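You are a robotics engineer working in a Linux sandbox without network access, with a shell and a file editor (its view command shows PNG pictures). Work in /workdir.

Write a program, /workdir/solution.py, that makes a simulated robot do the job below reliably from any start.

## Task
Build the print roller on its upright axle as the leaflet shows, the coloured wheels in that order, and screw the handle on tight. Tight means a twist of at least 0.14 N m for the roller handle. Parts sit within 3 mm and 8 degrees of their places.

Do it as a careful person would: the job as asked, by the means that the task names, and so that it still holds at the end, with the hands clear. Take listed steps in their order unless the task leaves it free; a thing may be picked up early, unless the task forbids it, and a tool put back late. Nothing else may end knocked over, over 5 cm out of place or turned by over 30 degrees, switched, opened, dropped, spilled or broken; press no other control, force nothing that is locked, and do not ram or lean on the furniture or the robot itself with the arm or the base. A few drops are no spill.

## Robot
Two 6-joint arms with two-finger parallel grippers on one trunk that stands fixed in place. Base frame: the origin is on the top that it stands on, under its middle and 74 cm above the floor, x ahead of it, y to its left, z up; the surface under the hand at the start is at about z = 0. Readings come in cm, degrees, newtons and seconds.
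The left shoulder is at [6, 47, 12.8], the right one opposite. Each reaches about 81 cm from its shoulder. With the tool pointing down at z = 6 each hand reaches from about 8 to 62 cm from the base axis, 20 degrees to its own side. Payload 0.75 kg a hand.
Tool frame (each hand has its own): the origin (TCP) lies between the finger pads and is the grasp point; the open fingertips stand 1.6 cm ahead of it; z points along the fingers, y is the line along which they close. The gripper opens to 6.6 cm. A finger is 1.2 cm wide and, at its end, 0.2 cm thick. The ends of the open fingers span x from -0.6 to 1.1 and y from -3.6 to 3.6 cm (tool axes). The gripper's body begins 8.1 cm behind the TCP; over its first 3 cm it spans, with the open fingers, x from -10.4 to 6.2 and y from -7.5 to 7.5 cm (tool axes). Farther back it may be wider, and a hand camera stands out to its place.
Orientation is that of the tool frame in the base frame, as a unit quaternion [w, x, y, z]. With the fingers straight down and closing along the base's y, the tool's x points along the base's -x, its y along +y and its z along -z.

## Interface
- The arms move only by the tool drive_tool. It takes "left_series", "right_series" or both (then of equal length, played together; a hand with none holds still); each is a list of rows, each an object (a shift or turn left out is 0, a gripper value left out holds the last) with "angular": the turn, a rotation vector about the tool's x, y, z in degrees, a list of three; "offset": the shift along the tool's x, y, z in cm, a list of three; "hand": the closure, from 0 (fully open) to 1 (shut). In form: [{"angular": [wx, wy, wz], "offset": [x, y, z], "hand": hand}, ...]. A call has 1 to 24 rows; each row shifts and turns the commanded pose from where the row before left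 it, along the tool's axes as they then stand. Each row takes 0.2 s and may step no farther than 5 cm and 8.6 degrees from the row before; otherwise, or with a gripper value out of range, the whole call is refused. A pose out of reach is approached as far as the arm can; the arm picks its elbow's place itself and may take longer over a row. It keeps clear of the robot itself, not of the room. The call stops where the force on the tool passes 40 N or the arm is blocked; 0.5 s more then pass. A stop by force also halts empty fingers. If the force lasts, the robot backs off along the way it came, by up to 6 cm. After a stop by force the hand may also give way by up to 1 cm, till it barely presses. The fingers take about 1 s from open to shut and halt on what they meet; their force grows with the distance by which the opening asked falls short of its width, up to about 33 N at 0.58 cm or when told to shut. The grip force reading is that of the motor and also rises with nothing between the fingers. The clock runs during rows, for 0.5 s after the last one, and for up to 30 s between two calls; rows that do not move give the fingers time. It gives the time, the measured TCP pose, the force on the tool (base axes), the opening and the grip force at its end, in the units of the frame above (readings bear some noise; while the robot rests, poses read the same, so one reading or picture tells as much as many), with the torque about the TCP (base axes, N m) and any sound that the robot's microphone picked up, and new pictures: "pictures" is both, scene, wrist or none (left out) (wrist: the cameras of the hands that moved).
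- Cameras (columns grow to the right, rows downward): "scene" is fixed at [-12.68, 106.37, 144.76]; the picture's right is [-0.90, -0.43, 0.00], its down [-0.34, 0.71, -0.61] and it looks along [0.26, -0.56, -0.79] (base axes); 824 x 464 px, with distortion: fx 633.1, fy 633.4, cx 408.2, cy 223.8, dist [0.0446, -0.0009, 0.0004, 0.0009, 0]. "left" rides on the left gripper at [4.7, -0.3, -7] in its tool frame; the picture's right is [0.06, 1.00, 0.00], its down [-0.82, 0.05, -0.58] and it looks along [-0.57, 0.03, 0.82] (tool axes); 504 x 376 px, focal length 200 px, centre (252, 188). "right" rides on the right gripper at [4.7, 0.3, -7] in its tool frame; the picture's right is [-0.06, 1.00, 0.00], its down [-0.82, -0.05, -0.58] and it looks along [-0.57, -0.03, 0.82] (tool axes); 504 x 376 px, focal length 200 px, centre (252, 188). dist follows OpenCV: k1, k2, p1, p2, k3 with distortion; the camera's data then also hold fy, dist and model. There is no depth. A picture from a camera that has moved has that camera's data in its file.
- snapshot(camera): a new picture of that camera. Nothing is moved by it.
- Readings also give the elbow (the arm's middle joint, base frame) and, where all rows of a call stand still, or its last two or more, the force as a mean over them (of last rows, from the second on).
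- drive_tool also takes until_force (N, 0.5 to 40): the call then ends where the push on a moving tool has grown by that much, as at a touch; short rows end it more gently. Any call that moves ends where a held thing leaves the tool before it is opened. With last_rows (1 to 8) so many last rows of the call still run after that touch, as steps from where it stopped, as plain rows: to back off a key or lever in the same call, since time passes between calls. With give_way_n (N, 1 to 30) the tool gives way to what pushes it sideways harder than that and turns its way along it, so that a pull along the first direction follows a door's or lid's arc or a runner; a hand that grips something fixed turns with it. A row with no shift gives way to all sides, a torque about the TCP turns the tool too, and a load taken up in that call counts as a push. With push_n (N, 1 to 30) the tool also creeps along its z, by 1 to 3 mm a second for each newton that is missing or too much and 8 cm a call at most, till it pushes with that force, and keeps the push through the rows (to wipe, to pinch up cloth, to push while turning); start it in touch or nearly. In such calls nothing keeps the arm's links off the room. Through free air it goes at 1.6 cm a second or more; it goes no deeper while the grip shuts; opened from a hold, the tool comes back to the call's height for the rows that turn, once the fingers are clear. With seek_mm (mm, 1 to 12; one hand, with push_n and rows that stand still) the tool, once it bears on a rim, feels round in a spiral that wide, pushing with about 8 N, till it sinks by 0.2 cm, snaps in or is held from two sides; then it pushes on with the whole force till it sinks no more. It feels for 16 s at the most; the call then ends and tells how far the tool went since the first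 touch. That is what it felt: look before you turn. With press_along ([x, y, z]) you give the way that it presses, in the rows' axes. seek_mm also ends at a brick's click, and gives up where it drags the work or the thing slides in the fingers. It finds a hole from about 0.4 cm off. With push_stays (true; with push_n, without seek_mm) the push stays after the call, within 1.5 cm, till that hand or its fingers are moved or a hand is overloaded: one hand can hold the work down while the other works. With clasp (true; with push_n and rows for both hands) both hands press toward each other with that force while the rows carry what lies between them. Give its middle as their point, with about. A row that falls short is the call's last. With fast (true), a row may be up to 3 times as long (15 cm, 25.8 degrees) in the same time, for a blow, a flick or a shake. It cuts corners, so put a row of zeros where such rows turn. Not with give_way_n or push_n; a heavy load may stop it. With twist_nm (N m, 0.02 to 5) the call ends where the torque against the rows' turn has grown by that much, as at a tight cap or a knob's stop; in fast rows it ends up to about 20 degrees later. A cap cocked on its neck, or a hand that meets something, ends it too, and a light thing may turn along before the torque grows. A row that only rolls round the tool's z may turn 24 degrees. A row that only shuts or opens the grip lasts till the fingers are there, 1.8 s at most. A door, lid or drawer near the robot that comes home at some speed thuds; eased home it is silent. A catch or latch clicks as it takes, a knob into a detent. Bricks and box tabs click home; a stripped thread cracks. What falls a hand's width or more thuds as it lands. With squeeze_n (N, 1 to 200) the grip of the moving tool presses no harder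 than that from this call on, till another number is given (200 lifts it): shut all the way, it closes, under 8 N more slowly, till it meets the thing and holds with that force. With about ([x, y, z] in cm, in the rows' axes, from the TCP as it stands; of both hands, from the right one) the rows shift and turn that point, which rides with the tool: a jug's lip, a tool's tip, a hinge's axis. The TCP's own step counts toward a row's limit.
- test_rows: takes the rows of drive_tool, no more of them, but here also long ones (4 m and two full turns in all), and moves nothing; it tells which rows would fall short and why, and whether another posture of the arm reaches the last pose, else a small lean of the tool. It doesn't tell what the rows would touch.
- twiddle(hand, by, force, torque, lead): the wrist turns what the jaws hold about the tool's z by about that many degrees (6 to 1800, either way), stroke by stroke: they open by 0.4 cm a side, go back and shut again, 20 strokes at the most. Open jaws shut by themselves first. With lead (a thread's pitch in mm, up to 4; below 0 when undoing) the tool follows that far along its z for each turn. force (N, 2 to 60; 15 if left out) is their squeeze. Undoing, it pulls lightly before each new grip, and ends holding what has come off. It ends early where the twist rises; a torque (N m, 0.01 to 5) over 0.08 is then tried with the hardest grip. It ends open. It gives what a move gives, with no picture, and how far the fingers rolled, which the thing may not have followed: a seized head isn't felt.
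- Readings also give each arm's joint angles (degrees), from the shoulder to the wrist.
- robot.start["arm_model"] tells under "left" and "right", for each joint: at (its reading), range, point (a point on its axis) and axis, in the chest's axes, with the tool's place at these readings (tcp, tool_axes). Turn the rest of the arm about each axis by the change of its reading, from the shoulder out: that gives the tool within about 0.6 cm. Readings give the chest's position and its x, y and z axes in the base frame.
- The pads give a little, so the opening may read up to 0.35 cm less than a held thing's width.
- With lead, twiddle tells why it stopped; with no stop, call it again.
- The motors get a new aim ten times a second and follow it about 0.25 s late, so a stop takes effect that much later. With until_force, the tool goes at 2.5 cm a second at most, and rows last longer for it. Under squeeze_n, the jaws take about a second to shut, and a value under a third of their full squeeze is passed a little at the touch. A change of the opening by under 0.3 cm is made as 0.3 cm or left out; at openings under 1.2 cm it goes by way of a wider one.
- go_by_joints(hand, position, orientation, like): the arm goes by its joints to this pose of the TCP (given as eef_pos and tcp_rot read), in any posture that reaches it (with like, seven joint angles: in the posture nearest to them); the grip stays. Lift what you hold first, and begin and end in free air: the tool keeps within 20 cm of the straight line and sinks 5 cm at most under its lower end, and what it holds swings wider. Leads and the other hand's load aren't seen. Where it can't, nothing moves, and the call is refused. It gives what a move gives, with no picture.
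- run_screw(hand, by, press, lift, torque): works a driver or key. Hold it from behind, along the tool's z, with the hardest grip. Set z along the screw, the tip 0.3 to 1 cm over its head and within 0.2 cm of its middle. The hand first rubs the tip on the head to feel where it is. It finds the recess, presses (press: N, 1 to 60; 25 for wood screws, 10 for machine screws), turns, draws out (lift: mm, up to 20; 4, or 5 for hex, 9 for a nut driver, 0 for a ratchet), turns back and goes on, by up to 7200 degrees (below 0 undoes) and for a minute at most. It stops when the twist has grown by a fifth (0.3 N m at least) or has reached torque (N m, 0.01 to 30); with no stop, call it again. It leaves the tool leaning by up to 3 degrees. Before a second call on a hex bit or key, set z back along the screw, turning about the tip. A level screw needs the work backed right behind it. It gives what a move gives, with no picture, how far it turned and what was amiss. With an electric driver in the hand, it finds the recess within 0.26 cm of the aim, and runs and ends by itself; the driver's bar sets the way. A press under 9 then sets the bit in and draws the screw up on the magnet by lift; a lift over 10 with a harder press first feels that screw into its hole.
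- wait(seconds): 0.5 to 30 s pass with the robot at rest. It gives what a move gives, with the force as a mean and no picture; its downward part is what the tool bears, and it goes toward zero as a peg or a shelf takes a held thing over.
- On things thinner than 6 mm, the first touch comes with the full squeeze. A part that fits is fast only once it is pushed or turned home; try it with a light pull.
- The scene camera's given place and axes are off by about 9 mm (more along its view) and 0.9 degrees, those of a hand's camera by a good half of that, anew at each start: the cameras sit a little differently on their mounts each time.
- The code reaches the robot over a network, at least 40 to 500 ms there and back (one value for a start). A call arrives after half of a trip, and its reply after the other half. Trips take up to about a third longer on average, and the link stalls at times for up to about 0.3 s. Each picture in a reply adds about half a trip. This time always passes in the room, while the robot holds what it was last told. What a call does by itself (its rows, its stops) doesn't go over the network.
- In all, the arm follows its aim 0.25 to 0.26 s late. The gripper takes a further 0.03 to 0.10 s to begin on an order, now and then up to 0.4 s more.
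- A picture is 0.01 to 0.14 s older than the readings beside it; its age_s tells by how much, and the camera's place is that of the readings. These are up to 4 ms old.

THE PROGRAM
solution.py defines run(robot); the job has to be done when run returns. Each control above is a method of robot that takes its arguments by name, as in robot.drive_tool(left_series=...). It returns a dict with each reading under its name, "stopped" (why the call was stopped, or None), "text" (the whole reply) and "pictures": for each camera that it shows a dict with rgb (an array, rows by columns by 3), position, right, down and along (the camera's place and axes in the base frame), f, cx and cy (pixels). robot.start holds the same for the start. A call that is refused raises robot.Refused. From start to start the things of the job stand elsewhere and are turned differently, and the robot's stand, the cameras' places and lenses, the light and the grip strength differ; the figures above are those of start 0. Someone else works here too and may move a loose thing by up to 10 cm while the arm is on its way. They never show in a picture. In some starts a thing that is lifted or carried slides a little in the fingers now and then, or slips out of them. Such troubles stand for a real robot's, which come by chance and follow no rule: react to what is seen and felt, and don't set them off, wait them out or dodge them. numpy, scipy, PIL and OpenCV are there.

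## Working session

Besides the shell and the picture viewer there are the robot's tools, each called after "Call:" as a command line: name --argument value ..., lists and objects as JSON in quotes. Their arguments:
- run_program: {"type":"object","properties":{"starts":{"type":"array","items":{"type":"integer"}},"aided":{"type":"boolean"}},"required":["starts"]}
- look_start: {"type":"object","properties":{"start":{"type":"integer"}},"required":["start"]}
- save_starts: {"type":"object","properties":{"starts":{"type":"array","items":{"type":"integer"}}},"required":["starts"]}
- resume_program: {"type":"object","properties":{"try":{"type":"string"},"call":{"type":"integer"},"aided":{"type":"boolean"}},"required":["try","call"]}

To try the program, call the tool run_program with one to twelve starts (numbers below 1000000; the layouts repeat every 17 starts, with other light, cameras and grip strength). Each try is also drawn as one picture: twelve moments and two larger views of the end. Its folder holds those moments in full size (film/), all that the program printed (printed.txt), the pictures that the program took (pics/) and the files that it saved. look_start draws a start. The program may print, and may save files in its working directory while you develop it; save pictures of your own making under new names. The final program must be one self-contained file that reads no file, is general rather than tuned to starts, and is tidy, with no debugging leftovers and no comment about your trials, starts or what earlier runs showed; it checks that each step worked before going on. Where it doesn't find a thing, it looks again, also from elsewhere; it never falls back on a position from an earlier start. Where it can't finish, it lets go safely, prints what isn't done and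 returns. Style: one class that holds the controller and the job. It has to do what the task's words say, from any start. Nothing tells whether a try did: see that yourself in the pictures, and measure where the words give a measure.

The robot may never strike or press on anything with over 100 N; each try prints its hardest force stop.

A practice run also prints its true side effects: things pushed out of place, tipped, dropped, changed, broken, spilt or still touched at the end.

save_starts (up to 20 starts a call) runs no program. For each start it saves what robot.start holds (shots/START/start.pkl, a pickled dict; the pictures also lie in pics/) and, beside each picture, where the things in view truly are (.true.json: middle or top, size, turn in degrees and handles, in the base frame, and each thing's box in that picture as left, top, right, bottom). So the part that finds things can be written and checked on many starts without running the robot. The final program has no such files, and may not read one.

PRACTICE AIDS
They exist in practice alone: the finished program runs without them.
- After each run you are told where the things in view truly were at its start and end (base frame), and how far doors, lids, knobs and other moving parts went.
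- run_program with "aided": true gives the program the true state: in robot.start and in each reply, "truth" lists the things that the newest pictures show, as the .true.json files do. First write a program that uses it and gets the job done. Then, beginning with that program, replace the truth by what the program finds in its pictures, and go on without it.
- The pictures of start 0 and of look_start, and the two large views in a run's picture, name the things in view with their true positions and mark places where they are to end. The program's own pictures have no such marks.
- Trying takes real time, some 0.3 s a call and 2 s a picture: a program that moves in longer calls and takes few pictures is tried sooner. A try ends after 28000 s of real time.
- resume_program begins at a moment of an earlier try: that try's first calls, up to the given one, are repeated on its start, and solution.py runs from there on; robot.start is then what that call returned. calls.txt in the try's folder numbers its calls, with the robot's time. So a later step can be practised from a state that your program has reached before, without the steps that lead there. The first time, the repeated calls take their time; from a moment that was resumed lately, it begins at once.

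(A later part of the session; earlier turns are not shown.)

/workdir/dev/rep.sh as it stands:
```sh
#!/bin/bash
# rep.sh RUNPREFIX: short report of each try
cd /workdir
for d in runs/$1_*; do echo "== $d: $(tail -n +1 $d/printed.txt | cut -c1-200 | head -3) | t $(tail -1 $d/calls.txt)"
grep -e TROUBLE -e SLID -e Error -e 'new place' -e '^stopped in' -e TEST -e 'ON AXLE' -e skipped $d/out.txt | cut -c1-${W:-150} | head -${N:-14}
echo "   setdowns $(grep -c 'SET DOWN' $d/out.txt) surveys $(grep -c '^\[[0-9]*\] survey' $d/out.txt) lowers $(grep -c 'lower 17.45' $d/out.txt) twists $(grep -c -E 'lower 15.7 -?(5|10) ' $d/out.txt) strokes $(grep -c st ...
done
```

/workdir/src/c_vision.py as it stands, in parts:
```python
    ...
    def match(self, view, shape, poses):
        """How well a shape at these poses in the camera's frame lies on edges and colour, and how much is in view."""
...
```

Call:
run_program --starts '[400,401,402,403,404,405,406,407,408,409,410,411]'

```text
start 400: the program ran to its end; ended at 778 s after 362 calls; force stops 0; side effects: none; picture: runs/035_start400/film.png
truly, at the start (base frame, cm): dot print wheel middle [41.3, -26.2, 0.8], turned -62.0 degrees; spacer middle [32.5, 37.9, 0.5], turned -61.0 degrees; leaf print wheel middle [28.2, 27.0, 0.8], turned -41.0 degrees; spacer middle [21.4, 43.8, 0.5], turned -16.0 degrees; bar print wheel middle [33.5, -4.7, 0.8], turned -56.0 degrees; spacer middle [24.0, 50.7, 0.5], turned 79.0 degrees; diamond print wheel middle [37.1, 26.3, 0.8], turned -118.0 degrees; end disc middle [20.1, -7.9, 0.5], turned 157.0 degrees; roller handle middle [43.2, 6.4, 1.3], turned -119.0 degrees; roller axle middle [26.0, 8.0, 9.6], turned -90.0 degrees; leaflet middle [59.3, 19.8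, 13.3], turned -94.0 degrees
truly, at the end (base frame, cm): dot print wheel middle [26.0, 8.0, 7.9], turned -4.0 degrees; leaf print wheel middle [26.0, 8.0, 10.4], turned 176.0 degrees; bar print wheel middle [26.0, 8.0, 12.9], turned -95.0 degrees; diamond print wheel middle [26.0, 8.0, 15.3], turned 88.0 degrees; end disc middle [26.0, 8.0, 16.6], turned 86.0 degrees; roller handle middle [26.0, 8.0, 19.9], turned -36.0 degrees; leaflet middle [59.3, 19.8, 13.3], turned -94.0 degrees
The roller is built and its handle is tight.

start 401: the program ran to its end; ended at 770 s after 334 calls; force stops 0; side effects: none; picture: runs/035_start401/film.png
truly, at the start (base frame, cm): dot print wheel middle [32.4, 7.4, 0.8], turned 150.0 degrees; spacer middle [20.3, 17.1, 0.5], turned -48.0 degrees; leaf print wheel middle [30.3, 30.0, 0.8], turned 73.0 degrees; spacer middle [45.7, 11.9, 0.5], turned -2.0 degrees; bar print wheel middle [26.6, -13.4, 0.8], turned 110.0 degrees; spacer middle [39.1, 19.8, 0.5], turned 169.0 degrees; diamond print wheel middle [40.6, -4.3, 0.8], turned 84.0 degrees; end disc middle [14.6, -10.9, 0.5], turned -98.0 degrees; roller handle middle [36.4, -12.6, 1.3], turned -32.0 degrees; roller axle middle [31.0, -2.0, 9.6], turned -90.0 degrees; leaflet middle [63.1, 22.0, 13.3], turned -100.0 degrees
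truly, at the end (base frame, cm): dot print wheel middle [31.0, -2.0, 7.9], turned 85.0 degrees; spacer middle [31.0, -2.0, 11.6], turned 85.0 degrees; leaf print wheel middle [31.0, -2.0, 10.4], turned 175.0 degrees; spacer middle [31.0, -2.0, 14.1], turned -95.0 degrees; bar print wheel middle [31.0, -2.0, 12.9], turned -5.0 degrees; spacer middle [31.0, -2.0, 9.1], turned -95.0 degrees; diamond print wheel middle [31.0, -2.0, 15.3], turned 85.0 degrees; end disc middle [31.0, -2.0, 16.6], turned 175.0 degrees; roller handle middle [31.0, -2.0, 19.9], turned 87.0 degrees
The roller is built and its handle is tight.

start 402: the program ran to its end; ended at 884 s after 365 calls; force stops 0; side effects: none; picture: runs/035_start402/film.png
truly, at the start (base frame, cm): dot print wheel middle [21.3, 2.3, 0.8], turned -100.0 degrees; spacer middle [5.0, 13.9, 0.5], turned -169.0 degrees; leaf print wheel middle [36.0, -2.9, 0.8], turned 140.0 degrees; spacer middle [25.5, 20.8, 0.5], turned -172.0 degrees; bar print wheel middle [36.1, -17.7, 0.8], turned 19.0 degrees; spacer middle [27.9, 7.7, 0.5], turned -177.0 degrees; diamond print wheel middle [10.7, -5.3, 0.8], turned -147.0 degrees; end disc middle [9.8, -33.9, 0.5], turned 141.0 degrees; roller handle middle [11.8, -15.2, 1.3], turned 133.0 degrees; roller axle middle [26.0, -7.0, 9.6], turned -90.0 degrees; leaflet middle [58.0, 8.4, 13.3], turned -74.0 degrees
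truly, at the end (base frame, cm): dot print wheel middle [26.0, -7.0, 7.9], turned -94.0 degrees; spacer middle [26.0, -7.0, 14.1], turned -95.0 degrees; leaf print wheel middle [26.0, -7.0, 10.4], turned 175.0 degrees; bar print wheel middle [26.0, -7.0, 12.9], turned 85.0 degrees; diamond print wheel middle [26.0, -7.0, 15.3], turned 85.0 degrees; end disc middle [26.0, -7.0, 16.6], turned -94.0 degrees; roller handle middle [26.0, -7.0, 19.9], turned 146.0 degrees; roller axle middle [26.0, -7.0, 9.6], turned -94.0 degrees
The roller is built and its handle is tight.

start 403: the program ran to its end; ended at 838 s after 364 calls; force stops 0; side effects: none; picture: runs/035_start403/film.png
truly, at the start (base frame, cm): dot print wheel middle [24.2, -1.7, 0.8], turned -24.0 degrees; spacer middle [38.4, -10.2, 0.5], turned -1.0 degrees; leaf print wheel middle [14.4, 20.8, 0.8], turned -88.0 degrees; spacer middle [41.4, 7.2, 0.5], turned -49.0 degrees; bar print wheel middle [39.0, -19.0, 0.8], turned 115.0 degrees; spacer middle [33.6, 27.7, 0.5], turned -103.0 degrees; diamond print wheel middle [17.8, -16.6, 0.8], turned 16.0 degrees; end disc middle [41.8, -3.6, 0.5], turned -45.0 degrees; roller handle middle [19.2, -23.5, 1.3], turned 6.0 degrees; roller axle middle [31.0, -12.0, 9.6], turned -90.0 degrees
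truly, at the end (base frame, cm): dot print wheel middle [31.0, -12.0, 7.9], turned 177.0 degrees; leaf print wheel middle [31.0, -12.0, 10.4], turned -3.0 degrees; bar print wheel middle [31.0, -12.0, 12.9], turned 86.0 degrees; spacer middle [31.0, -12.0, 14.1], turned 86.0 degrees; diamond print wheel middle [31.0, -12.0, 15.3], turned -4.0 degrees; end disc middle [31.0, -12.0, 16.6], turned -93.0 degrees; roller handle middle [31.0, -12.0, 19.9], turned 86.0 degrees; roller axle middle [31.0, -12.0, 9.6], turned -94.0 degrees
The roller is built and its handle is tight.

start 404: the program ran to its end; ended at 886 s after 370 calls; force stops 0; side effects: none; picture: runs/035_start404/film.png
truly, at the start (base frame, cm): dot print wheel middle [13.3, -25.0, 0.8], turned -62.0 degrees; spacer middle [26.3, 1.2, 0.5], turned 102.0 degrees; leaf print wheel middle [38.6, 7.3, 0.8], turned -97.0 degrees; spacer middle [37.6, 16.4, 0.5], turned -19.0 degrees; bar print wheel middle [13.9, 5.6, 0.8], turned -32.0 degrees; spacer middle [41.7, 42.3, 0.5], turned 44.0 degrees; diamond print wheel middle [32.3, 24.8, 0.8], turned 26.0 degrees; end disc middle [32.7, -18.4, 0.5], turned -74.0 degrees; roller handle middle [49.0, 3.0, 1.3], turned -53.0 degrees; roller axle middle [31.0, 8.0, 9.6], turned -90.0 degrees; leaflet middle [57.2, 31.6, 13.3], turned -93.0 degrees
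truly, at the end (base frame, cm): dot print wheel middle [31.0, 8.0, 7.9], turned 175.0 degrees; spacer middle [31.0, 8.0, 14.1], turned 86.0 degrees; leaf print wheel middle [31.0, 8.0, 10.4], turned -4.0 degrees; spacer middle [31.0, 8.0, 9.1], turned 175.0 degrees; bar print wheel middle [31.0, 8.0, 12.9], turned 86.0 degrees; spacer middle [31.0, 8.0, 11.6], turned -5.0 degrees; diamond print wheel middle [31.0, 8.0, 15.3], turned -6.0 degrees; end disc middle [31.0, 8.0, 16.6], turned 88.0 degrees; roller handle middle [31.0, 8.0, 19.9], turned 84.0 degrees; leaflet middle [57.2, 31.6, 13.3], turned -93.0 degrees; roller axle middle [31.0, 8.0, 9.6], turned -93.0 degrees
The roller is built and its handle is tight.

start 405: the program ran to its end; ended at 873 s after 343 calls; force stops 0; side effects: none; picture: runs/035_start405/film.png
truly, at the start (base frame, cm): dot print wheel middle [51.5, -21.9, 0.8], turned 159.0 degrees; spacer middle [34.2, 13.4, 0.5], turned 29.0 degrees; leaf print wheel middle [16.8, -3.4, 0.8], turned 124.0 degrees; spacer middle [20.5, 27.1, 0.5], turned -133.0 degrees; bar print wheel middle [5.5, -23.4, 0.8], turned -142.0 degrees; spacer middle [25.6, 13.0, 0.5], turned -151.0 degrees; diamond print wheel middle [45.0, -2.1, 0.8], turned 56.0 degrees; end disc middle [21.6, -27.3, 0.5], turned 156.0 degrees; roller handle middle [34.4, -20.4, 1.3], turned -121.0 degrees; roller axle middle [31.0, -2.0, 9.6], turned -90.0 degrees
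truly, at the end (base frame, cm): dot print wheel middle [31.0, -2.0, 7.9], turned 176.0 degrees; leaf print wheel middle [31.0, -2.0, 10.4], turned 86.0 degrees; spacer middle [31.0, -2.0, 14.1], turned 176.0 degrees; bar print wheel middle [31.0, -2.0, 12.9], turned 175.0 degrees; diamond print wheel middle [31.0, -2.0, 15.3], turned 86.0 degrees; end disc middle [31.0, -2.0, 16.6], turned 176.0 degrees; roller handle middle [31.0, -2.0, 19.9], turned -35.0 degrees
The roller is built and its handle is tight.

start 406: the program ran to its end; ended at 779 s after 344 calls; force stops 0; side effects: none; picture: runs/035_start406/film.png
truly, at the start (base frame, cm): dot print wheel middle [18.0, -5.8, 0.8], turned 45.0 degrees; spacer middle [40.8, 27.8, 0.5], turned 9.0 degrees; leaf print wheel middle [26.1, 15.5, 0.8], turned -104.0 degrees; spacer middle [26.2, 43.2, 0.5], turned 103.0 degrees; bar print wheel middle [30.0, -26.8, 0.8], turned 25.0 degrees; spacer middle [41.8, 2.0, 0.5], turned -69.0 degrees; diamond print wheel middle [32.4, 33.2, 0.8], turned -49.0 degrees; end disc middle [19.2, 7.2, 0.5], turned 110.0 degrees; roller handle middle [40.2, -4.9, 1.3], turned -19.0 degrees; roller axle middle [31.0, 3.0, 9.6], turned -90.0 degrees; leaflet middle [61.2, 27.4, 13.3], turned -92.0 degrees
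truly, at the end (base frame, cm): dot print wheel middle [31.0, 3.0, 7.9], turned -6.0 degrees; leaf print wheel middle [31.0, 3.0, 10.4], turned -5.0 degrees; bar print wheel middle [31.0, 3.0, 12.9], turned 86.0 degrees; diamond print wheel middle [31.0, 3.0, 15.3], turned -95.0 degrees; end disc middle [31.0, 3.0, 16.6], turned 175.0 degrees; roller handle middle [31.0, 3.0, 19.9], turned 26.0 degrees; leaflet middle [61.2, 27.4, 13.3], turned -92.0 degrees
The roller is built and its handle is tight.

start 407: the program ran to its end; ended at 756 s after 325 calls; force stops 0; side effects: none; picture: runs/035_start407/film.png
truly, at the start (base frame, cm): dot print wheel middle [40.3, -29.8, 0.8], turned -20.0 degrees; leaf print wheel middle [38.1, 27.5, 0.8], turned 125.0 degrees; spacer middle [24.1, 11.8, 0.5], turned -25.0 degrees; bar print wheel middle [20.5, -6.0, 0.8], turned 88.0 degrees; spacer middle [27.8, 39.4, 0.5], turned 122.0 degrees; diamond print wheel middle [34.3, -5.9, 0.8], turned -59.0 degrees; end disc middle [30.2, 18.7, 0.5], turned -65.0 degrees; roller handle middle [55.3, -23.8, 1.3], turned -148.0 degrees; roller axle middle [31.0, 8.0, 9.6], turned -90.0 degrees
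truly, at the end (base frame, cm): dot print wheel middle [31.0, 8.0, 7.9], turned -94.0 degrees; leaf print wheel middle [31.0, 8.0, 10.4], turned 85.0 degrees; bar print wheel middle [31.0, 8.0, 12.9], turned 175.0 degrees; diamond print wheel middle [31.0, 8.0, 15.3], turned -94.0 degrees; end disc middle [31.0, 8.0, 16.6], turned -94.0 degrees; roller handle middle [31.0, 8.0, 19.9], turned 146.0 degrees; leaflet middle [60.9, 31.5, 13.3], turned -91.0 degrees; roller axle middle [31.0, 8.0, 9.6], turned -94.0 degrees
The roller is built and its handle is tight.

start 408: the program ran to its end; ended at 716 s after 329 calls; force stops 0; side effects: none; picture: runs/035_start408/film.png
truly, at the start (base frame, cm): dot print wheel middle [44.9, 6.3, 0.8], turned 152.0 degrees; spacer middle [41.6, 25.5, 0.5], turned -69.0 degrees; leaf print wheel middle [29.6, 38.0, 0.8], turned -53.0 degrees; spacer middle [26.3, 17.6, 0.5], turned 174.0 degrees; bar print wheel middle [23.6, -2.3, 0.8], turned -66.0 degrees; spacer middle [26.6, 25.5, 0.5], turned -61.0 degrees; diamond print wheel middle [43.8, 16.3, 0.8], turned -66.0 degrees; end disc middle [17.7, -16.6, 0.5], turned 27.0 degrees; roller handle middle [36.9, -9.1, 1.3], turned -56.0 degrees; roller axle middle [31.0, 3.0, 9.6], turned -90.0 degrees; leaflet middle [66.2, 20.8, 13.3], turned -97.0 degrees
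truly, at the end (base frame, cm): dot print wheel middle [31.0, 3.0, 7.9], turned -92.0 degrees; leaf print wheel middle [31.0, 3.0, 10.4], turned -92.0 degrees; bar print wheel middle [31.0, 3.0, 12.9], turned -92.0 degrees; diamond print wheel middle [31.0, 3.0, 15.3], turned -93.0 degrees; end disc middle [31.0, 3.0, 16.6], turned -91.0 degrees; roller handle middle [31.0, 3.0, 19.9], turned -32.0 degrees
The roller is built and its handle is tight.

start 409: the program ran to its end; ended at 788 s after 363 calls; force stops 0; side effects: none; picture: runs/035_start409/film.png
truly, at the start (base frame, cm): dot print wheel middle [21.2, -12.4, 0.8], turned 91.0 degrees; spacer middle [16.9, 25.9, 0.5], turned -165.0 degrees; leaf print wheel middle [21.5, 4.7, 0.8], turned -64.0 degrees; spacer middle [19.3, 15.9, 0.5], turned -74.0 degrees; bar print wheel middle [42.1, -4.6, 0.8], turned 40.0 degrees; spacer middle [44.4, 15.4, 0.5], turned 174.0 degrees; diamond print wheel middle [41.8, 32.7, 0.8], turned -151.0 degrees; end disc middle [44.7, -20.9, 0.5], turned -62.0 degrees; roller handle middle [36.2, -16.5, 1.3], turned -145.0 degrees; roller axle middle [31.0, 8.0, 9.6], turned -90.0 degrees; leaflet middle [61.9, 31.1, 13.3], turned -94.0 degrees
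truly, at the end (base frame, cm): dot print wheel middle [31.0, 8.0, 7.9], turned -4.0 degrees; leaf print wheel middle [31.0, 8.0, 10.4], turned -4.0 degrees; bar print wheel middle [31.0, 8.0, 12.9], turned 87.0 degrees; diamond print wheel middle [31.0, 8.0, 15.3], turned 175.0 degrees; end disc middle [31.0, 8.0, 16.6], turned -5.0 degrees; roller handle middle [31.0, 8.0, 19.9], turned 27.0 degrees; leaflet middle [61.9, 31.1, 13.3], turned -94.0 degrees
The roller is built and its handle is tight.

start 410: the program ran to its end; ended at 848 s after 375 calls; force stops 0; side effects: none; picture: runs/035_start410/film.png
truly, at the start (base frame, cm): dot print wheel middle [9.1, -6.2, 0.8], turned 53.0 degrees; spacer middle [35.4, 17.3, 0.5], turned -109.0 degrees; leaf print wheel middle [16.5, 3.5, 0.8], turned 96.0 degrees; spacer middle [20.6, 30.1, 0.5], turned -151.0 degrees; bar print wheel middle [32.3, -22.5, 0.8], turned 68.0 degrees; spacer middle [45.7, 40.3, 0.5], turned 105.0 degrees; diamond print wheel middle [28.7, 27.4, 0.8], turned -149.0 degrees; end disc middle [33.8, -8.1, 0.5], turned 21.0 degrees; roller handle middle [42.3, 9.6, 1.3], turned -33.0 degrees; roller axle middle [31.0, 8.0, 9.6], turned -90.0 degrees; leaflet middle [62.6, 25.3, 13.3], turned -99.0 degrees
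truly, at the end (base frame, cm): dot print wheel middle [31.0, 8.0, 7.9], turned -4.0 degrees; leaf print wheel middle [31.0, 8.0, 10.4], turned 176.0 degrees; bar print wheel middle [31.0, 8.0, 12.9], turned -94.0 degrees; diamond print wheel middle [31.0, 8.0, 15.3], turned 178.0 degrees; end disc middle [31.0, 8.0, 16.6], turned -3.0 degrees; roller handle middle [31.0, 8.0, 19.9], turned 26.0 degrees; roller axle middle [31.0, 8.0, 9.6], turned -94.0 degrees; leaflet middle [62.6, 25.3, 13.3], turned -99.0 degrees
The roller is built and its handle is tight.

start 411: the program ran to its end; ended at 777 s after 322 calls; force stops 0; side effects: none; picture: runs/035_start411/film.png
truly, at the start (base frame, cm): dot print wheel middle [11.1, 11.4, 0.8], turned 85.0 degrees; spacer middle [36.6, 27.4, 0.5], turned -165.0 degrees; leaf print wheel middle [4.8, 31.2, 0.8], turned -138.0 degrees; spacer middle [26.4, 28.6, 0.5], turned 43.0 degrees; bar print wheel middle [22.8, -4.6, 0.8], turned -6.0 degrees; spacer middle [40.8, 15.0, 0.5], turned -156.0 degrees; diamond print wheel middle [32.5, 16.2, 0.8], turned -45.0 degrees; end disc middle [37.7, 5.9, 0.5], turned 10.0 degrees; roller handle middle [24.6, -26.5, 1.3], turned 0.0 degrees; roller axle middle [26.0, 8.0, 9.6], turned -90.0 degrees; leaflet middle [58.3, 31.1, 13.3], turned -100.0 degrees
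truly, at the end (base frame, cm): dot print wheel middle [26.0, 8.0, 7.9], turned 85.0 degrees; leaf print wheel middle [26.0, 8.0, 10.4], turned -6.0 degrees; bar print wheel middle [26.0, 8.0, 12.9], turned -5.0 degrees; diamond print wheel middle [26.0, 8.0, 15.3], turned -95.0 degrees; end disc middle [26.0, 8.0, 16.6], turned -5.0 degrees; roller handle middle [26.0, 8.0, 19.9], turned -33.0 degrees; leaflet middle [58.3, 31.1, 13.3], turned -100.0 degrees; roller axle middle [26.0, 8.0, 9.6], turned -94.0 degrees
The roller is built and its handle is tight.
```

```bash
cd /workdir; dev/rep.sh 035 | cut -c1-200 | head -120; cat runs/035*/out.txt | grep SEATED | awk '{print}' | sort -t' ' -k2,3 | python -c "
import sys,re,numpy as np,collections
D=collections.defaultdict(list)
for l in sys.stdin:
    m=re.match(r'\[\d+\] SEATED (.*?) ([\d.]+) ([-\d.]+) ([\d.]+) \[(.*)\]',l); D[m.group(1)].append((float(m.group(2)),float(m.group(3)),float(m.group(5).split()[5])))
for k,v in D.items(): v=np.array(v); print(k,v.min(0),v.max(0))
"
```

```text
== runs/035_start400: The roller is built and its handle is tight. | t 362 777.6 s drive_tool
   setdowns 1 surveys 1 lowers 7 twists 1 strokes 5 [362] cpu 41.35
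== runs/035_start401: The roller is built and its handle is tight. | t 334 769.8 s drive_tool
[168] TROUBLE the spacer has moved in the fingers
   setdowns 1 surveys 1 lowers 9 twists 0 strokes 5 [334] cpu 45.88
== runs/035_start402: The roller is built and its handle is tight. | t 365 884.3 s drive_tool
[202] TEST right hand would fall short: row 12 (row 12: the arm would meet the robot's body; short by 4.7 cm and 0.0 degrees; no clear posture reaches
[203] TEST right hand would fall short: row 12 (row 12: the arm would meet the robot's body; short by 4.7 cm and 0.0 degrees; no clear posture reaches
[204] TEST right hand would fall short: row 12 (row 12: the arm would meet the robot's body; short by 4.7 cm and 0.0 degrees; no clear posture reaches
[205] TEST right hand would fall short: row 13 (row 13: the arm would meet the robot's body; short by 4.2 cm and 0.0 degrees; no clear posture reaches
[206] TEST right hand would fall short: row 12 (row 12: the arm would meet the robot's body; short by 4.7 cm and 0.0 degrees; no clear posture reaches
[207] TEST right hand would fall short: row 14 (row 14: the arm would meet the robot's body; short by 4.7 cm and 0.0 degrees; no clear posture reaches
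   setdowns 3 surveys 1 lowers 7 twists 0 strokes 5 [365] cpu 52.54
== runs/035_start403: The roller is built and its handle is tight. | t 364 838.0 s drive_tool
stopped in row 9 (right hand): the held thing left the tool; the commanded pose is now the measured one
[82] TROUBLE the right arm was stopped
[87] new place spacer [ 39.92 -10.24   0.45] 0.83 0.94
[121]   again 0.66 0.94 1.0 change [ 0.32  0.61 -0.55 -0.01  0.01 -0.46] SLID
[121] TROUBLE the green wheel has moved in the fingers
[146]   again 0.68 0.94 1.0 change [-0.58 -0.92  0.84  0.01 -0.05 -0.47] SLID
[146] TROUBLE the spacer has moved in the fingers
stopped in row 4 (right hand): the held thing left the tool; the commanded pose is now the measured one
[150] TROUBLE the right arm was stopped
[158] ON AXLE spacer 2 0.56 0.94 1.0 [-0.36  2.35 25.36 -0.14 -0.03  5.11]
[165]   wide 0.64 0.94 1.0 [-9.14  4.92 -0.87 -0.02  0.03  0.34] SLID
   setdowns 1 surveys 1 lowers 7 twists 0 strokes 5 [364] cpu 55.84
== runs/035_start404: The roller is built and its handle is tight. | t 370 886.2 s drive_tool
[267]   again 0.6 0.94 1.0 change [-2.77 -0.48 -4.93 -0.05  0.17 -0.3 ] SLID
[267]   wide 0.74 0.94 1.0 [-16.8    3.56  31.41   0.02  -0.28  -0.13] SLID
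[267] TROUBLE the handle has moved in the fingers
[291]   again 0.66 0.95 1.0 change [-0.32  2.4  -0.08  0.03  0.   -0.4 ] SLID
[291] TROUBLE the handle has moved in the fingers
   setdowns 3 surveys 1 lowers 6 twists 0 strokes 5 [370] cpu 52.14
== runs/035_start405: The roller is built and its handle is tight. | t 343 873.2 s drive_tool
   setdowns 1 surveys 1 lowers 8 twists 0 strokes 5 [343] cpu 44.81
== runs/035_start406: The roller is built and its handle is tight. | t 344 779.1 s drive_tool
   setdowns 2 surveys 1 lowers 9 twists 0 strokes 5 [344] cpu 45.25
== runs/035_start407: The roller is built and its handle is tight. | t 325 755.7 s drive_tool
[78] TROUBLE the yellow wheel is not seen on the stack
[89] ON AXLE yellow wheel 2 0.59 0.79 1.0 [-0.   -0.24 -5.3  -0.05  0.03 -0.1 ]
   setdowns 1 surveys 1 lowers 9 twists 0 strokes 5 [325] cpu 46.71
== runs/035_start408: The roller is built and its handle is tight. | t 329 715.8 s drive_tool
   setdowns 1 surveys 1 lowers 8 twists 0 strokes 5 [329] cpu 42.23
== runs/035_start409: The roller is built and its handle is tight. | t 363 787.5 s drive_tool
[225]   again 0.7 0.95 1.0 change [  0.31  -0.9  -16.48  -0.05   0.16   0.  ] SLID
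   setdowns 2 surveys 1 lowers 9 twists 0 strokes 5 [363] cpu 47.67
== runs/035_start410: The roller is built and its handle is tight. | t 375 847.5 s drive_tool
[83] TROUBLE the spacer is not where it was
[87] new place spacer [47.7  48.83  0.45] 0.79 0.94
[157]   again 0.7 0.94 1.0 change [ 0.71 -0.44 -1.5  -0.28 -0.04 -0.07] SLID
   setdowns 2 surveys 1 lowers 7 twists 0 strokes 5 [375] cpu 49.05
== runs/035_start411: The roller is built and its handle is tight. | t 322 776.5 s drive_tool
[56] TROUBLE the yellow wheel is not where it was
[60] new place yellow wheel [17.93  9.    0.8 ] 0.81 0.94
[114] TROUBLE the green wheel is not seen on the stack
[119] ON AXLE green wheel 2 0.58 0.79 1.0 [-0.91 -0.15  9.55  0.05  0.05 -0.07]
   setdowns 1 surveys 1 lowers 8 twists 0 strokes 5 [322] cpu 49.9
end disc [ 0.63  0.88 -0.01] [0.71 0.94 0.19]
green wheel [0.32 0.5  0.03] [0.65 0.76 0.48]
purple wheel [0.63 0.87 0.13] [0.77 0.94 0.37]
red wheel [ 0.54  0.71 -0.06] [0.68 0.82 0.46]
spacer [0.57 0.59 0.02] [0.73 0.88 0.65]
yellow wheel [0.4  0.62 0.07] [0.61 0.81 0.29]
```

```bash
cd /workdir && cat dev/build.sh && dev/build.sh final && wc solution.py && awk 'length>120{print FILENAME": "FNR}' solution.py; grep -n "say(\|show(\|SIDE_TEST\|dump_state\|#dbg" solution.py; python -m py_compile solution.py && echo ok
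```

```text
#!/bin/bash
# build.sh [extra]: dev build; build.sh final: clean build
cd /workdir
if [ "$1" = final ]; then cat src/[a-y]_*.py | grep -v '#dbg$' > solution.py; else cat src/[a-z]_*.py "$@" > solution.py; fi
python3 -m py_compile solution.py && wc -l solution.py
1512 solution.py
 1512 10128 83746 solution.py
ok
```

```bash
cd /workdir && sed -n 1,420p solution.py
```

```text
"""Builds the print roller on its upright axle and screws the handle on.

Lengths are in cm and angles in degrees; a pose is a 4 x 4 matrix. The arms and the hand cameras are not quite
where they read, so the program calibrates them on what it sees and works in that calibrated frame.
"""
from collections import Counter
from itertools import islice, permutations, product
from types import SimpleNamespace as Record

import cv2
import numpy as np
from scipy.optimize import least_squares
from scipy.spatial.transform import Rotation

# The robot.
HANDS = ("left", "right")
SIDE = {"left": 1, "right": -1}
SHOULDER = {hand: np.array([6.0, 47.0 * SIDE[hand], 12.8]) for hand in HANDS}
UPPER_ARM, FOREARM, WRIST_TO_TOOL = (6.0, 0.0, 30.0), 30.0, 19.97
JOINT_LOW = np.array([-75.5, -100, 23, -120, 14, -168])  # of the left arm; the right one is its mirror image
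JOINT_HIGH = np.array([64.5, 67, 165, 120, 116, 168])
JOINT_PACE = np.array([3.0, 3.0, 4.0, 6.0, 6.0, 6.0])  # in one row
# How far each joint's aim must lie from it, going down and going up: with the tool 40 cm out, and more per 20 cm.
JOINT_LAG = np.array([[(-0.17, -2.0, -0.8, -0.15, -0.2, -0.25), (0.17, -0.15, 0.1, 0.15, 0.2, 0.25)],
                      [(0, -0.9, -0.1, 0, 0, 0), (0, -0.3, -0.1, 0, 0, 0)]])
LAG_DOUBT = np.array([[(0.15, 0.5, 0.3, 0.15, 0.15, 0.15)] * 2, [(0, 0.25, 0.15, 0, 0, 0)] * 2])
ERROR_SIZES = np.array([0.6, 0.4, 0.4, 1.8, 2.0, 2.5,  # joint offsets
                        0.5, 0.5, 0.5, 0.7, 0.7, 0.7,  # turn and shift of the camera on its mount
                        0.6, 0.25, 0.2])  # shift of the shoulder
STRAIGHT_AHEAD = np.array([0.0, 10, 122, 0, 48, 0])  # joints at which the errors together hardly shift the fingers
OPENING = 6.6
TIP_Z, TIP_FAR, TIP_NEAR = 1.6, -0.25, 0.78  # a fingertip's edge in the tool frame, seen from the camera
FAR_EDGE, NEAR_EDGE = (-0.32, 0.08, -1.0), (0.17, 0.54, -1.0)  # the edges that run back from its corners
FINGER_X = (TIP_FAR + TIP_NEAR) / 2
BODY_Z = -8.1
CAMERA_AXIS = np.array([-0.57, 0.0, 0.82])
FINGER_BALLS = np.array([(0.25, 0.2, 1.2, 0.55), (0.25, 0.6, 0.0, 0.9), (0.25, 1.2, -1.8, 1.4), (0.2, 2.0, -4.8, 2.1)])
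BODY_BALLS = np.array([(0, y, -10, 2.0) for y in (-6, -3, 3, 6)]  # centre and radius, in the tool frame
                      + [(x, y, -10, 2.0) for x in (-8.6, -5.5, -2.5) for y in (-1.2, 1.2)]
                      + [(4.6, y, -8.2, 2.0) for y in (-1, 1)] + [(2, 0, -12, 4), (0, 0, -16, 4), (0, 0, -20, 4.5)])
ROBOT_POSTS = [(0, 0, 5.8, 5.5), (0, 0, 4.6, 11), (0, 0, 3.2, 150),  # x, y, radius and top
               (6, 47, 11.2, 8.3), (6, -47, 11.2, 8.3)]
PARKED = (26, 44, 26, 0, -10)  # x, y, z, yaw and pitch of the left hand; the right one is its mirror image
LOOKOUTS = ((24, 40, 26, 10, -5), (38, 28, 26, 100, -8), (30, 20, 26, 0, -24), (24, 27, 26, -45, -25),
            (37, 31, 25, -90, -12), (35, 15, 26, -140, -5), (31, 36, 27, -178, -3))
LOOKOUT_OFFSETS = ((0, 0, 0, 0, 0), (-1, -4, 0, 22, 0), (3, 4, 0, -22, 0))

# The kit. A part's frame lies at its centre, with z along its axis; the handle's bore opens toward -z.
WHEELS = ("yellow wheel", "green wheel", "red wheel", "purple wheel")
SIZES = {**{wheel: (2.54, 1.6) for wheel in WHEELS},  # radius and height
         "spacer": (1.9, 0.9), "end disc": (2.2, 0.9), "handle": (1.5, 5.5)}
STOCK = {**{kind: 1 for kind in SIZES}, "spacer": 3}
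HOLE, DISC_BEVEL, HANDLE_FLATS, HANDLE_BEVEL = 1.5, 0.06, 2.57, 0.18
HANDLE_OVERLAP = 4.5  # how far the fingers reach down the handle to turn it
APPROACH = 6.0  # how far the hand comes straight down to a part, and lifts it
RELAY_COST = 1.6  # of setting a part down and taking it anew, against the strain of a pose
SHAFT, SHAFT_TOP, CHAMFER_TOP = 1.4, 16.7, 17.1
STUD_RADIUS, STUD_TOP = 0.4, 18.4
THREAD_START, THREAD_END = 17.7, 17.2  # levels of the handle's underside
SNUG, TIGHT = 0.11, 0.34  # N m as read at the wrist, its friction included
FLANGE_RADIUS, FLANGE_TOP = 2.2, 7.1
SOCKET_RADIUS, SOCKET_TOP = 2.85, 4.1
LEAFLET_WIDTH, LEAFLET_HEIGHT, LEAFLET_LEAN = 42.0, 30.4, 30.0
WHEEL_PANELS = ((-5.1, 23.5), (15.2, 23.5), (-5.1, 14.6), (15.2, 14.6))  # the new part in steps 2, 4, 6 and 8
TOP_VIEW_PANEL = (15.2, 4.8)

# Colours against the wood of the table: ranges of log red/green, log blue/green, log green and pinkness, which is
# the first plus half the second and hardly changes from wood to grey or in a sheen.
ANY = (-3.0, 3.0)
COLOURS = {
    "yellow wheel": ((-0.28, 0.1), (-3.0, 0.1), (-0.3, 3.0), (-3.0, -0.15)),
    "green wheel": ((-3.0, -0.4), (-0.6, 0.0), (-1.0, 3.0), ANY),
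    "red wheel": ((0.4, 3.0), (-0.05, 0.45), (-1.5, 3.0), ANY),
    "purple wheel": ((0.0, 0.45), (0.55, 3.0), (-1.5, 3.0), ANY),
    "spacer": ((-0.32, -0.09), (0.18, 0.48), (-0.3, 3.0), ANY),
    "end disc": ((-0.1, 0.22), (-0.03, 0.36), (-1.4, 0.15), (0.055, 3.0)),
    "handle": ((-3.0, -0.14), (0.49, 3.0), (-1.7, 3.0), ANY),
}
FAINT_EDGES = {"end disc": 0.1}  # allowance in the score of a part that is dark against the wood
PRINTED_COLOURS = ((0.03, -0.35), (-0.47, -0.07), (0.45, 0.28), (0.14, 0.76))  # of the wheels on the leaflet


class Trouble(Exception):
    """A step did not work, and may be tried again."""


class Stuck(Exception):
    """The job cannot go on."""


def shift(x=0.0, y=0.0, z=0.0):
    """The pose that shifts by so much; arrays give a stack of poses."""
    offset = np.stack(np.broadcast_arrays(x, y, z), axis=-1)
    pose = np.broadcast_to(np.eye(4), offset.shape[:-1] + (4, 4)).copy()
    pose[..., :3, 3] = offset
    return pose


def turn(axis, angle):
    """The pose that turns about the axis "x", "y" or "z"; an array gives a stack of poses."""
    angle = np.radians(angle)
    i, j = {"x": (1, 2), "y": (2, 0), "z": (0, 1)}[axis]
    pose = np.broadcast_to(np.eye(4), angle.shape + (4, 4)).copy()
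    pose[..., i, i] = pose[..., j, j] = np.cos(angle)
    pose[..., j, i] = np.sin(angle)
    pose[..., i, j] = -np.sin(angle)
    return pose


def downward(position, yaw, pitch=0.0):
    """A tool pose with the fingers down; a negative pitch swings them away from the camera's side."""
    return shift(*position) @ turn("z", yaw) @ turn("y", 180.0 + pitch)


def step_pose(step):
    """The pose of a rotation vector and a shift, given as six numbers."""
    pose = shift(*step[..., 3:].T)
    pose[..., :3, :3] = Rotation.from_rotvec(step[..., :3], degrees=True).as_matrix()
    return pose


def step_between(start, end):
    """The rotation vector and the shift from one pose to another, in the axes of the first."""
    pose = np.linalg.inv(start) @ end
    return np.concatenate([Rotation.from_matrix(pose[..., :3, :3]).as_rotvec(degrees=True), pose[..., :3, 3]], -1)


def place(pose, points):
    """Points of a pose's frame in the frame around it."""
    origin = pose[..., None, :3, 3] if pose.ndim > 2 else pose[:3, 3]
    return np.asarray(points, float) @ np.swapaxes(pose[..., :3, :3], -1, -2) + origin


def heading(vector):
    return np.degrees(np.arctan2(vector[1], vector[0]))


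def apart(pose, other):
    """The distance between two poses along the table."""
    return np.linalg.norm((pose - other)[:2, 3])


def alike(pose, other):
    """Whether two poses differ by no more than two measurements of the same one may."""
    step = step_between(pose, other)
    return np.linalg.norm(step[:3]) < 4.5 and np.linalg.norm(step[3:]) < 0.22


def upright(pose):
    return abs(pose[2, 2]) > 0.7


def top_of(kind, pose):
    return pose[2, 3] + (SIZES[kind][1] / 2 if upright(pose) else SIZES[kind][0])


def wrap(angle, period=360.0):
    return (angle + period / 2) % period - period / 2


def arm_frames(hand, joints):
    """The poses of the forearm and of the tool at these joint angles."""
    waist, shoulder, elbow, roll, wrist, twist = np.moveaxis(joints, -1, 0)
    forearm = shift(*SHOULDER[hand]) @ turn("z", waist) @ turn("y", shoulder) @ shift(*UPPER_ARM) @ turn("y", elbow)
    tool = forearm @ shift(z=FOREARM) @ turn("z", roll) @ turn("y", wrist) @ turn("z", twist) @ shift(z=WRIST_TO_TOOL)
    return forearm, tool


def arm_joints(hand, tool):
    """The joint angles that give this tool pose; out of reach, the arm comes out stretched."""
    x, y, z = np.moveaxis(tool[..., :3, 3] - WRIST_TO_TOOL * tool[..., :3, 2] - SHOULDER[hand], -1, 0)
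    upper, crook = np.linalg.norm(UPPER_ARM), np.arctan2(UPPER_ARM[0], UPPER_ARM[2])
    bend = np.arccos(np.clip((x * x + y * y + z * z - upper ** 2 - FOREARM ** 2) / (2 * upper * FOREARM), -1, 1))
    lean = np.arctan2(np.hypot(x, y), z) - np.arctan2(FOREARM * np.sin(bend), upper + FOREARM * np.cos(bend))
    waist, shoulder, elbow = np.degrees([np.arctan2(y, x), lean - crook, bend + crook])
    rest = turn("y", -shoulder - elbow) @ turn("z", -waist) @ tool
    wrist = np.degrees([np.arctan2(rest[..., 1, 2], rest[..., 0, 2]), np.arccos(np.clip(rest[..., 2, 2], -1, 1)),
                        np.arctan2(rest[..., 2, 1], -rest[..., 2, 0])])
    return np.stack([waist, shoulder, elbow, *wrist], axis=-1)


def line(start, end, count=6):
    """Samples of a straight edge, as rows of point and tangent."""
    start, end = np.array(start, float), np.array(end, float)
    points = np.linspace(start, end, count + 2)[1:-1]
    return np.c_[points, np.tile((end - start) / np.linalg.norm(end - start), (count, 1))]


def arc(radius, z, count, middle=0.0, span=360.0):
    """Samples of an arc round the z axis, as rows of point and tangent."""
    angle = np.radians(middle + span * (np.arange(count) - (count - 1) / 2) / count)
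    cos, sin, zero = np.cos(angle), np.sin(angle), np.zeros(count)
    return np.c_[radius * cos, radius * sin, zero + z, -sin, cos, zero]


def polygon(flats, z, sides):
    """The corners of a regular polygon that has flats across the y axis."""
    return arc(flats / 2 / np.cos(np.pi / sides), z, sides, middle=90.0)[:, :3]


def solid_edges(rings, eye, count, creases=True):
    """Samples of the edges that an eye sees of the convex solid that these polygons span, the lowest first.

    Without creases, the edges inside its outline are left out unless they run along z.
    """
    rings = np.array(rings)
    levels, sides = rings.shape[:2]
    faces = [[(0, i) for i in reversed(range(sides))], [(levels - 1, i) for i in range(sides)]]
    faces += [[(k, i), (k, (i + 1) % sides), (k + 1, (i + 1) % sides), (k + 1, i)]
              for k in range(levels - 1) for i in range(sides)]
    edges = Counter()
    for face in faces:
        a, b, c = (rings[corner] for corner in face[:3])
        if np.cross(b - a, c - b) @ (eye - a) > 0:
            edges.update(tuple(sorted(edge)) for edge in zip(face, face[1:] + face[:1]))
    return np.vstack([line(rings[a], rings[b], count) for (a, b), shared in sorted(edges.items())
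                      if np.linalg.norm(rings[a] - rings[b]) > 0.5
                      and (creases or shared == 1 or np.allclose(rings[a][:2], rings[b][:2]))])


class RollerBuilder:
    """The controller of both arms, and the job."""

    def __init__(self, robot):
        self.robot = robot
        self.random = np.random.default_rng(1)
        self.arms = {hand: Record(errors=np.zeros(15), lag=JOINT_LAG.copy(), course=np.ones(6, int), load=None,
                                  doubt=np.diag(np.r_[np.zeros(6), LAG_DOUBT.ravel() ** 2]), parked=False, tried=[],
                                  wood=np.array([0.2, -0.33, 4.9], np.float32)) for hand in HANDS}
        self.read(robot.start)
        for hand, arm in self.arms.items():
            picture = robot.start["pictures"][hand]
            camera = np.r_[np.array([picture[key] for key in ("right", "down", "along", "position")]).T, [[0, 0, 0, 1]]]
            arm.mount = step_pose(step_between(arm_frames(hand, arm.joints)[1], camera))
            self.guess_aim(hand)
        self.sightings, self.parts, self.stack, self.last_seen = [], [], [], {}
        self.axle = self.leaflet = None
        self.rounds = 0  # how often the hands have looked round the table
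        self.centred = False  # whether the top of the stack has been measured since it was last touched
        self.unchecked = None  # the kind of a part that has left the fingers at the axle and is not accounted for

    # ---- The arms ----

    def read(self, reply):
        for hand, arm in self.arms.items():
            pose = shift(*reply[f"{hand}_eef_pos"])
            pose[:3, :3] = Rotation.from_quat(np.roll(reply[f"{hand}_tcp_rot"], -1)).as_matrix()
            arm.joints = arm_joints(hand, pose)
            arm.opening = reply[f"{hand}_gripper_width"]
        return reply

    def tool(self, hand, joints=None):
        """The calibrated pose of the tool, now or at these joint readings."""
        arm = self.arms[hand]
        joints = arm.joints if joints is None else joints
        return shift(*arm.errors[12:]) @ arm_frames(hand, joints + arm.errors[:6])[1]

    def joints_for(self, hand, tool):
        """The joint readings at which the tool has this calibrated pose."""
        errors = self.arms[hand].errors
        return arm_joints(hand, shift(*-errors[12:]) @ tool) - errors[:6]

    def mount(self, hand):
        """The calibrated pose of the camera in the tool frame."""
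        arm = self.arms[hand]
        return shift(*arm.errors[9:12]) @ arm.mount @ step_pose(np.r_[arm.errors[6:9], 0, 0, 0])

    def rows(self, hand, aims):
        """The rows that take the hand's aim through these poses, with long steps split."""
        poses = [self.arms[hand].aim]
        for aim in aims:
            step = step_between(poses[-1], aim)
            pieces = int(max(np.linalg.norm(step[:3]) / 8.4, np.linalg.norm(step[3:]) / 4.9)) + 1
            poses += list(poses[-1] @ step_pose(np.linspace(0, 1, pieces + 1)[1:, None] * step))
        steps = step_between(np.array(poses[:-1]), np.array(poses[1:]))
        return [{"angular": step[:3].tolist(), "offset": step[3:].tolist()} for step in steps]

    def drive(self, hand, rows, look=False, **options):
        """Plays rows in as many calls as they need; gives the last reply."""
        for first in range(0, len(rows), 24):
            if look and first + 24 >= len(rows):
                options["pictures"] = "wrist"
            reply = self.read(self.robot.drive_tool(**{f"{hand}_series": rows[first:first + 24]}, **options))
            if reply["stopped"] or "out of reach" in reply["text"]:
                self.guess_aim(hand)
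                raise Trouble(f"the {hand} arm was stopped")
        return reply

    def lag_terms(self, hand, joints):
        """The matrix that turns the arm's table of lags into the lag of each joint on its present course."""
        reach = np.linalg.norm(arm_frames(hand, joints)[1][:2, 3] - SHOULDER[hand][:2])
        course = self.arms[hand].course
        return np.kron([1, reach / 20 - 2], np.c_[np.diag(1 - course), np.diag(course)])

    def aim_for(self, hand, joints):
        return arm_frames(hand, joints + self.lag_terms(hand, joints) @ self.arms[hand].lag.ravel())[1]

    def guess_aim(self, hand):
        """Guesses the robot's own aim where it is not known: at the start, after a stop and after its own skills."""
        arm = self.arms[hand]
        arm.aim = arm.anchor = self.aim_for(hand, arm.joints)
        arm.doubt[:6] = arm.doubt[:, :6] = 0
        arm.doubt[:6, :6] = np.diag([1.0, 1.0, 1.0, 0.3, 0.3, 0.6])

    def learn_lag(self, hand, wanted):
        """A Kalman step on the lags and on the guessed aim, from how far a free move ended off its goal."""
        arm = self.arms[hand]
        nudged = arm.anchor @ step_pose(0.01 * np.eye(6)) @ np.linalg.inv(arm.anchor) @ arm.aim
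        effect = np.c_[100 * (arm_joints(hand, nudged) - arm_joints(hand, arm.aim)).T, -self.lag_terms(hand, wanted)]
        gain = arm.doubt @ effect.T @ np.linalg.inv(effect @ arm.doubt @ effect.T + 0.05 * np.eye(6))
        change = gain @ (arm.joints - wanted)
        arm.doubt = arm.doubt - gain @ effect @ arm.doubt + np.diag(np.r_[np.zeros(6), LAG_DOUBT.ravel() ** 2 / 200])
        arm.aim = arm.anchor @ step_pose(change[:6]) @ np.linalg.inv(arm.anchor) @ arm.aim
        arm.lag += change[6:].reshape(arm.lag.shape)

    def follow(self, hand, path, opening=None, look=False, free=True):
        """Follows a path of joint readings, aiming ahead of each joint by its lag; may give a view at the end."""
        arm = self.arms[hand]
        aims = []
        for change, joints in zip(np.diff([arm.joints, *path], axis=0), path):
            arm.course = np.where(abs(change) > 0.01, change > 0, arm.course)
            aims.append(self.aim_for(hand, joints))
        rows = self.rows(hand, aims) + [{}]
        if opening is not None:
            rows[0]["hand"] = 1 - opening / OPENING
        arm.aim = aims[-1]
        reply = self.drive(hand, rows, look)
        if free:
            self.learn_lag(hand, path[-1])
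        return self.take_view(hand, reply["pictures"][hand]) if look else None

    @staticmethod
    def eased(length):
        """Shares of a way for rows of a mean length of one, slow at both ends."""
        count = int(length) + 1
        return (1 - np.cos(np.pi * np.arange(1, count + 1) / count)) / 2

    def glide(self, hand, goal, pace=1.2, **options):
        """Moves the tool straight to a pose, by about so many cm a row."""
        start = self.tool(hand)
        step = step_between(start, goal)
        shares = self.eased(max(np.linalg.norm(step[:3]) / 4, np.linalg.norm(step[3:])) / pace)
        path = self.joints_for(hand, start @ step_pose(shares[:, None] * step))
        leap = np.abs(np.diff([self.arms[hand].joints, *path], axis=0)).max()
        if self.joint_margin(hand, path[-1]) < -5 or leap > 30:
            raise Trouble(f"the {hand} arm cannot go straight there")
        return self.follow(hand, path, **options)

    def miss(self, hand, goal, point=(0, 0, 0)):
        """How far a point of the tool frame is from where it would be with the tool at the goal."""
        return place(self.tool(hand), point) - place(goal, point)

    def settle(self, hand, goal, tolerance=0.1, point=(0, 0, 1), tries=6):
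        """Nudges the tool in free air until friction leaves it close enough to the goal."""
        arm, joints, extra = self.arms[hand], self.joints_for(hand, goal), np.zeros(6)
        for _ in range(tries):
            short = joints - arm.joints
            if np.linalg.norm(self.miss(hand, goal, point) * (1, 1, 0.5)) < tolerance and np.abs(short).max() < 1.0:
                break
            onward = (short > 0) == arm.course
            short = np.where(abs(short) > np.where(onward, 0.06, 0.14), short, 0)
            extra = np.where(onward | (short == 0), np.clip(extra + 0.8 * short, -1.5, 1.5), 0)
            arm.course = np.where(short == 0, arm.course, short > 0)
            aim = self.aim_for(hand, joints + extra)
            rows, arm.aim = self.rows(hand, [aim]), aim
            self.drive(hand, rows + [{}])

    def grip(self, hand, opening, **options):
        """Moves the fingers alone."""
        return self.drive(hand, [{"hand": 1 - opening / OPENING}, {}], **options)

    def roll(self, hand, angle, **options):
        """Turns the tool about its own axis; gives the reply."""
        count = int(abs(angle) / 12) + 1
        rows = [{"angular": [0, 0, angle / count]}] * count + [{}] * 3
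        reply = self.read(self.robot.drive_tool(**{f"{hand}_series": rows}, **options))
        self.arms[hand].aim = self.arms[hand].aim @ turn("z", angle)
        if reply["stopped"]:
            self.guess_aim(hand)
            if "torque" not in reply["stopped"]:
                raise Trouble(f"the {hand} arm was stopped")
        return reply

    def look(self, hand):
        self.drive(hand, [{}])
        return self.take_view(hand, self.robot.snapshot(camera=hand)["pictures"][hand])

    # ---- Keeping clear ----

    @staticmethod
    def joint_margin(hand, joints):
        joints = joints * (SIDE[hand], 1, 1, 1, 1, 1)
        return np.minimum(joints - JOINT_LOW, JOINT_HIGH - joints).min(axis=-1)

    def posts(self, *ignored):
        """The things on the table as upright posts; until the axle is found, one low post covers the whole table."""
        if self.axle is None:
            return np.array(ROBOT_POSTS + [(0, 0, 200, STUD_TOP + 1)])
        posts = list(ROBOT_POSTS)
        if not any(thing is self.axle for thing in ignored):
            tiers = [(SOCKET_RADIUS, min(self.stack_top(), THREAD_END)), (1.0, STUD_TOP)]
            crown = "handle" if "handle" in self.stack else self.unchecked
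            if crown:
                tiers.append((SIZES[crown][0] + 0.1, THREAD_START + SIZES[crown][1]))
            posts += [(*self.axle.pose[:2, 3], *tier) for tier in tiers]
        for part in self.parts:
            if not any(thing is part for thing in ignored):
                middles = place(part.pose, [(0, 0, -1.4), (0, 0, 1.4)] if part.kind == "handle" else [(0, 0, 0)])
                posts += [(x, y, SIZES[part.kind][0] + 0.2, top_of(part.kind, part.pose)) for x, y, _ in middles]
        return np.array(posts)

    def room_at(self, points, posts):
        """The distance from points to the nearest post or to the leaflet."""
        aside = np.linalg.norm(points[..., None, :2] - posts[:, :2], axis=-1) - posts[:, 2]
        above = points[..., None, 2] - posts[:, 3]
        room = np.where((aside > 0) & (above > 0), np.hypot(aside, above), np.maximum(aside, above)).min(axis=-1)
        return np.minimum(room, self.off_leaflet(points) - 0.5)

    def off_leaflet(self, points):
        """How far points lie outside the leaflet and the space behind it."""
```

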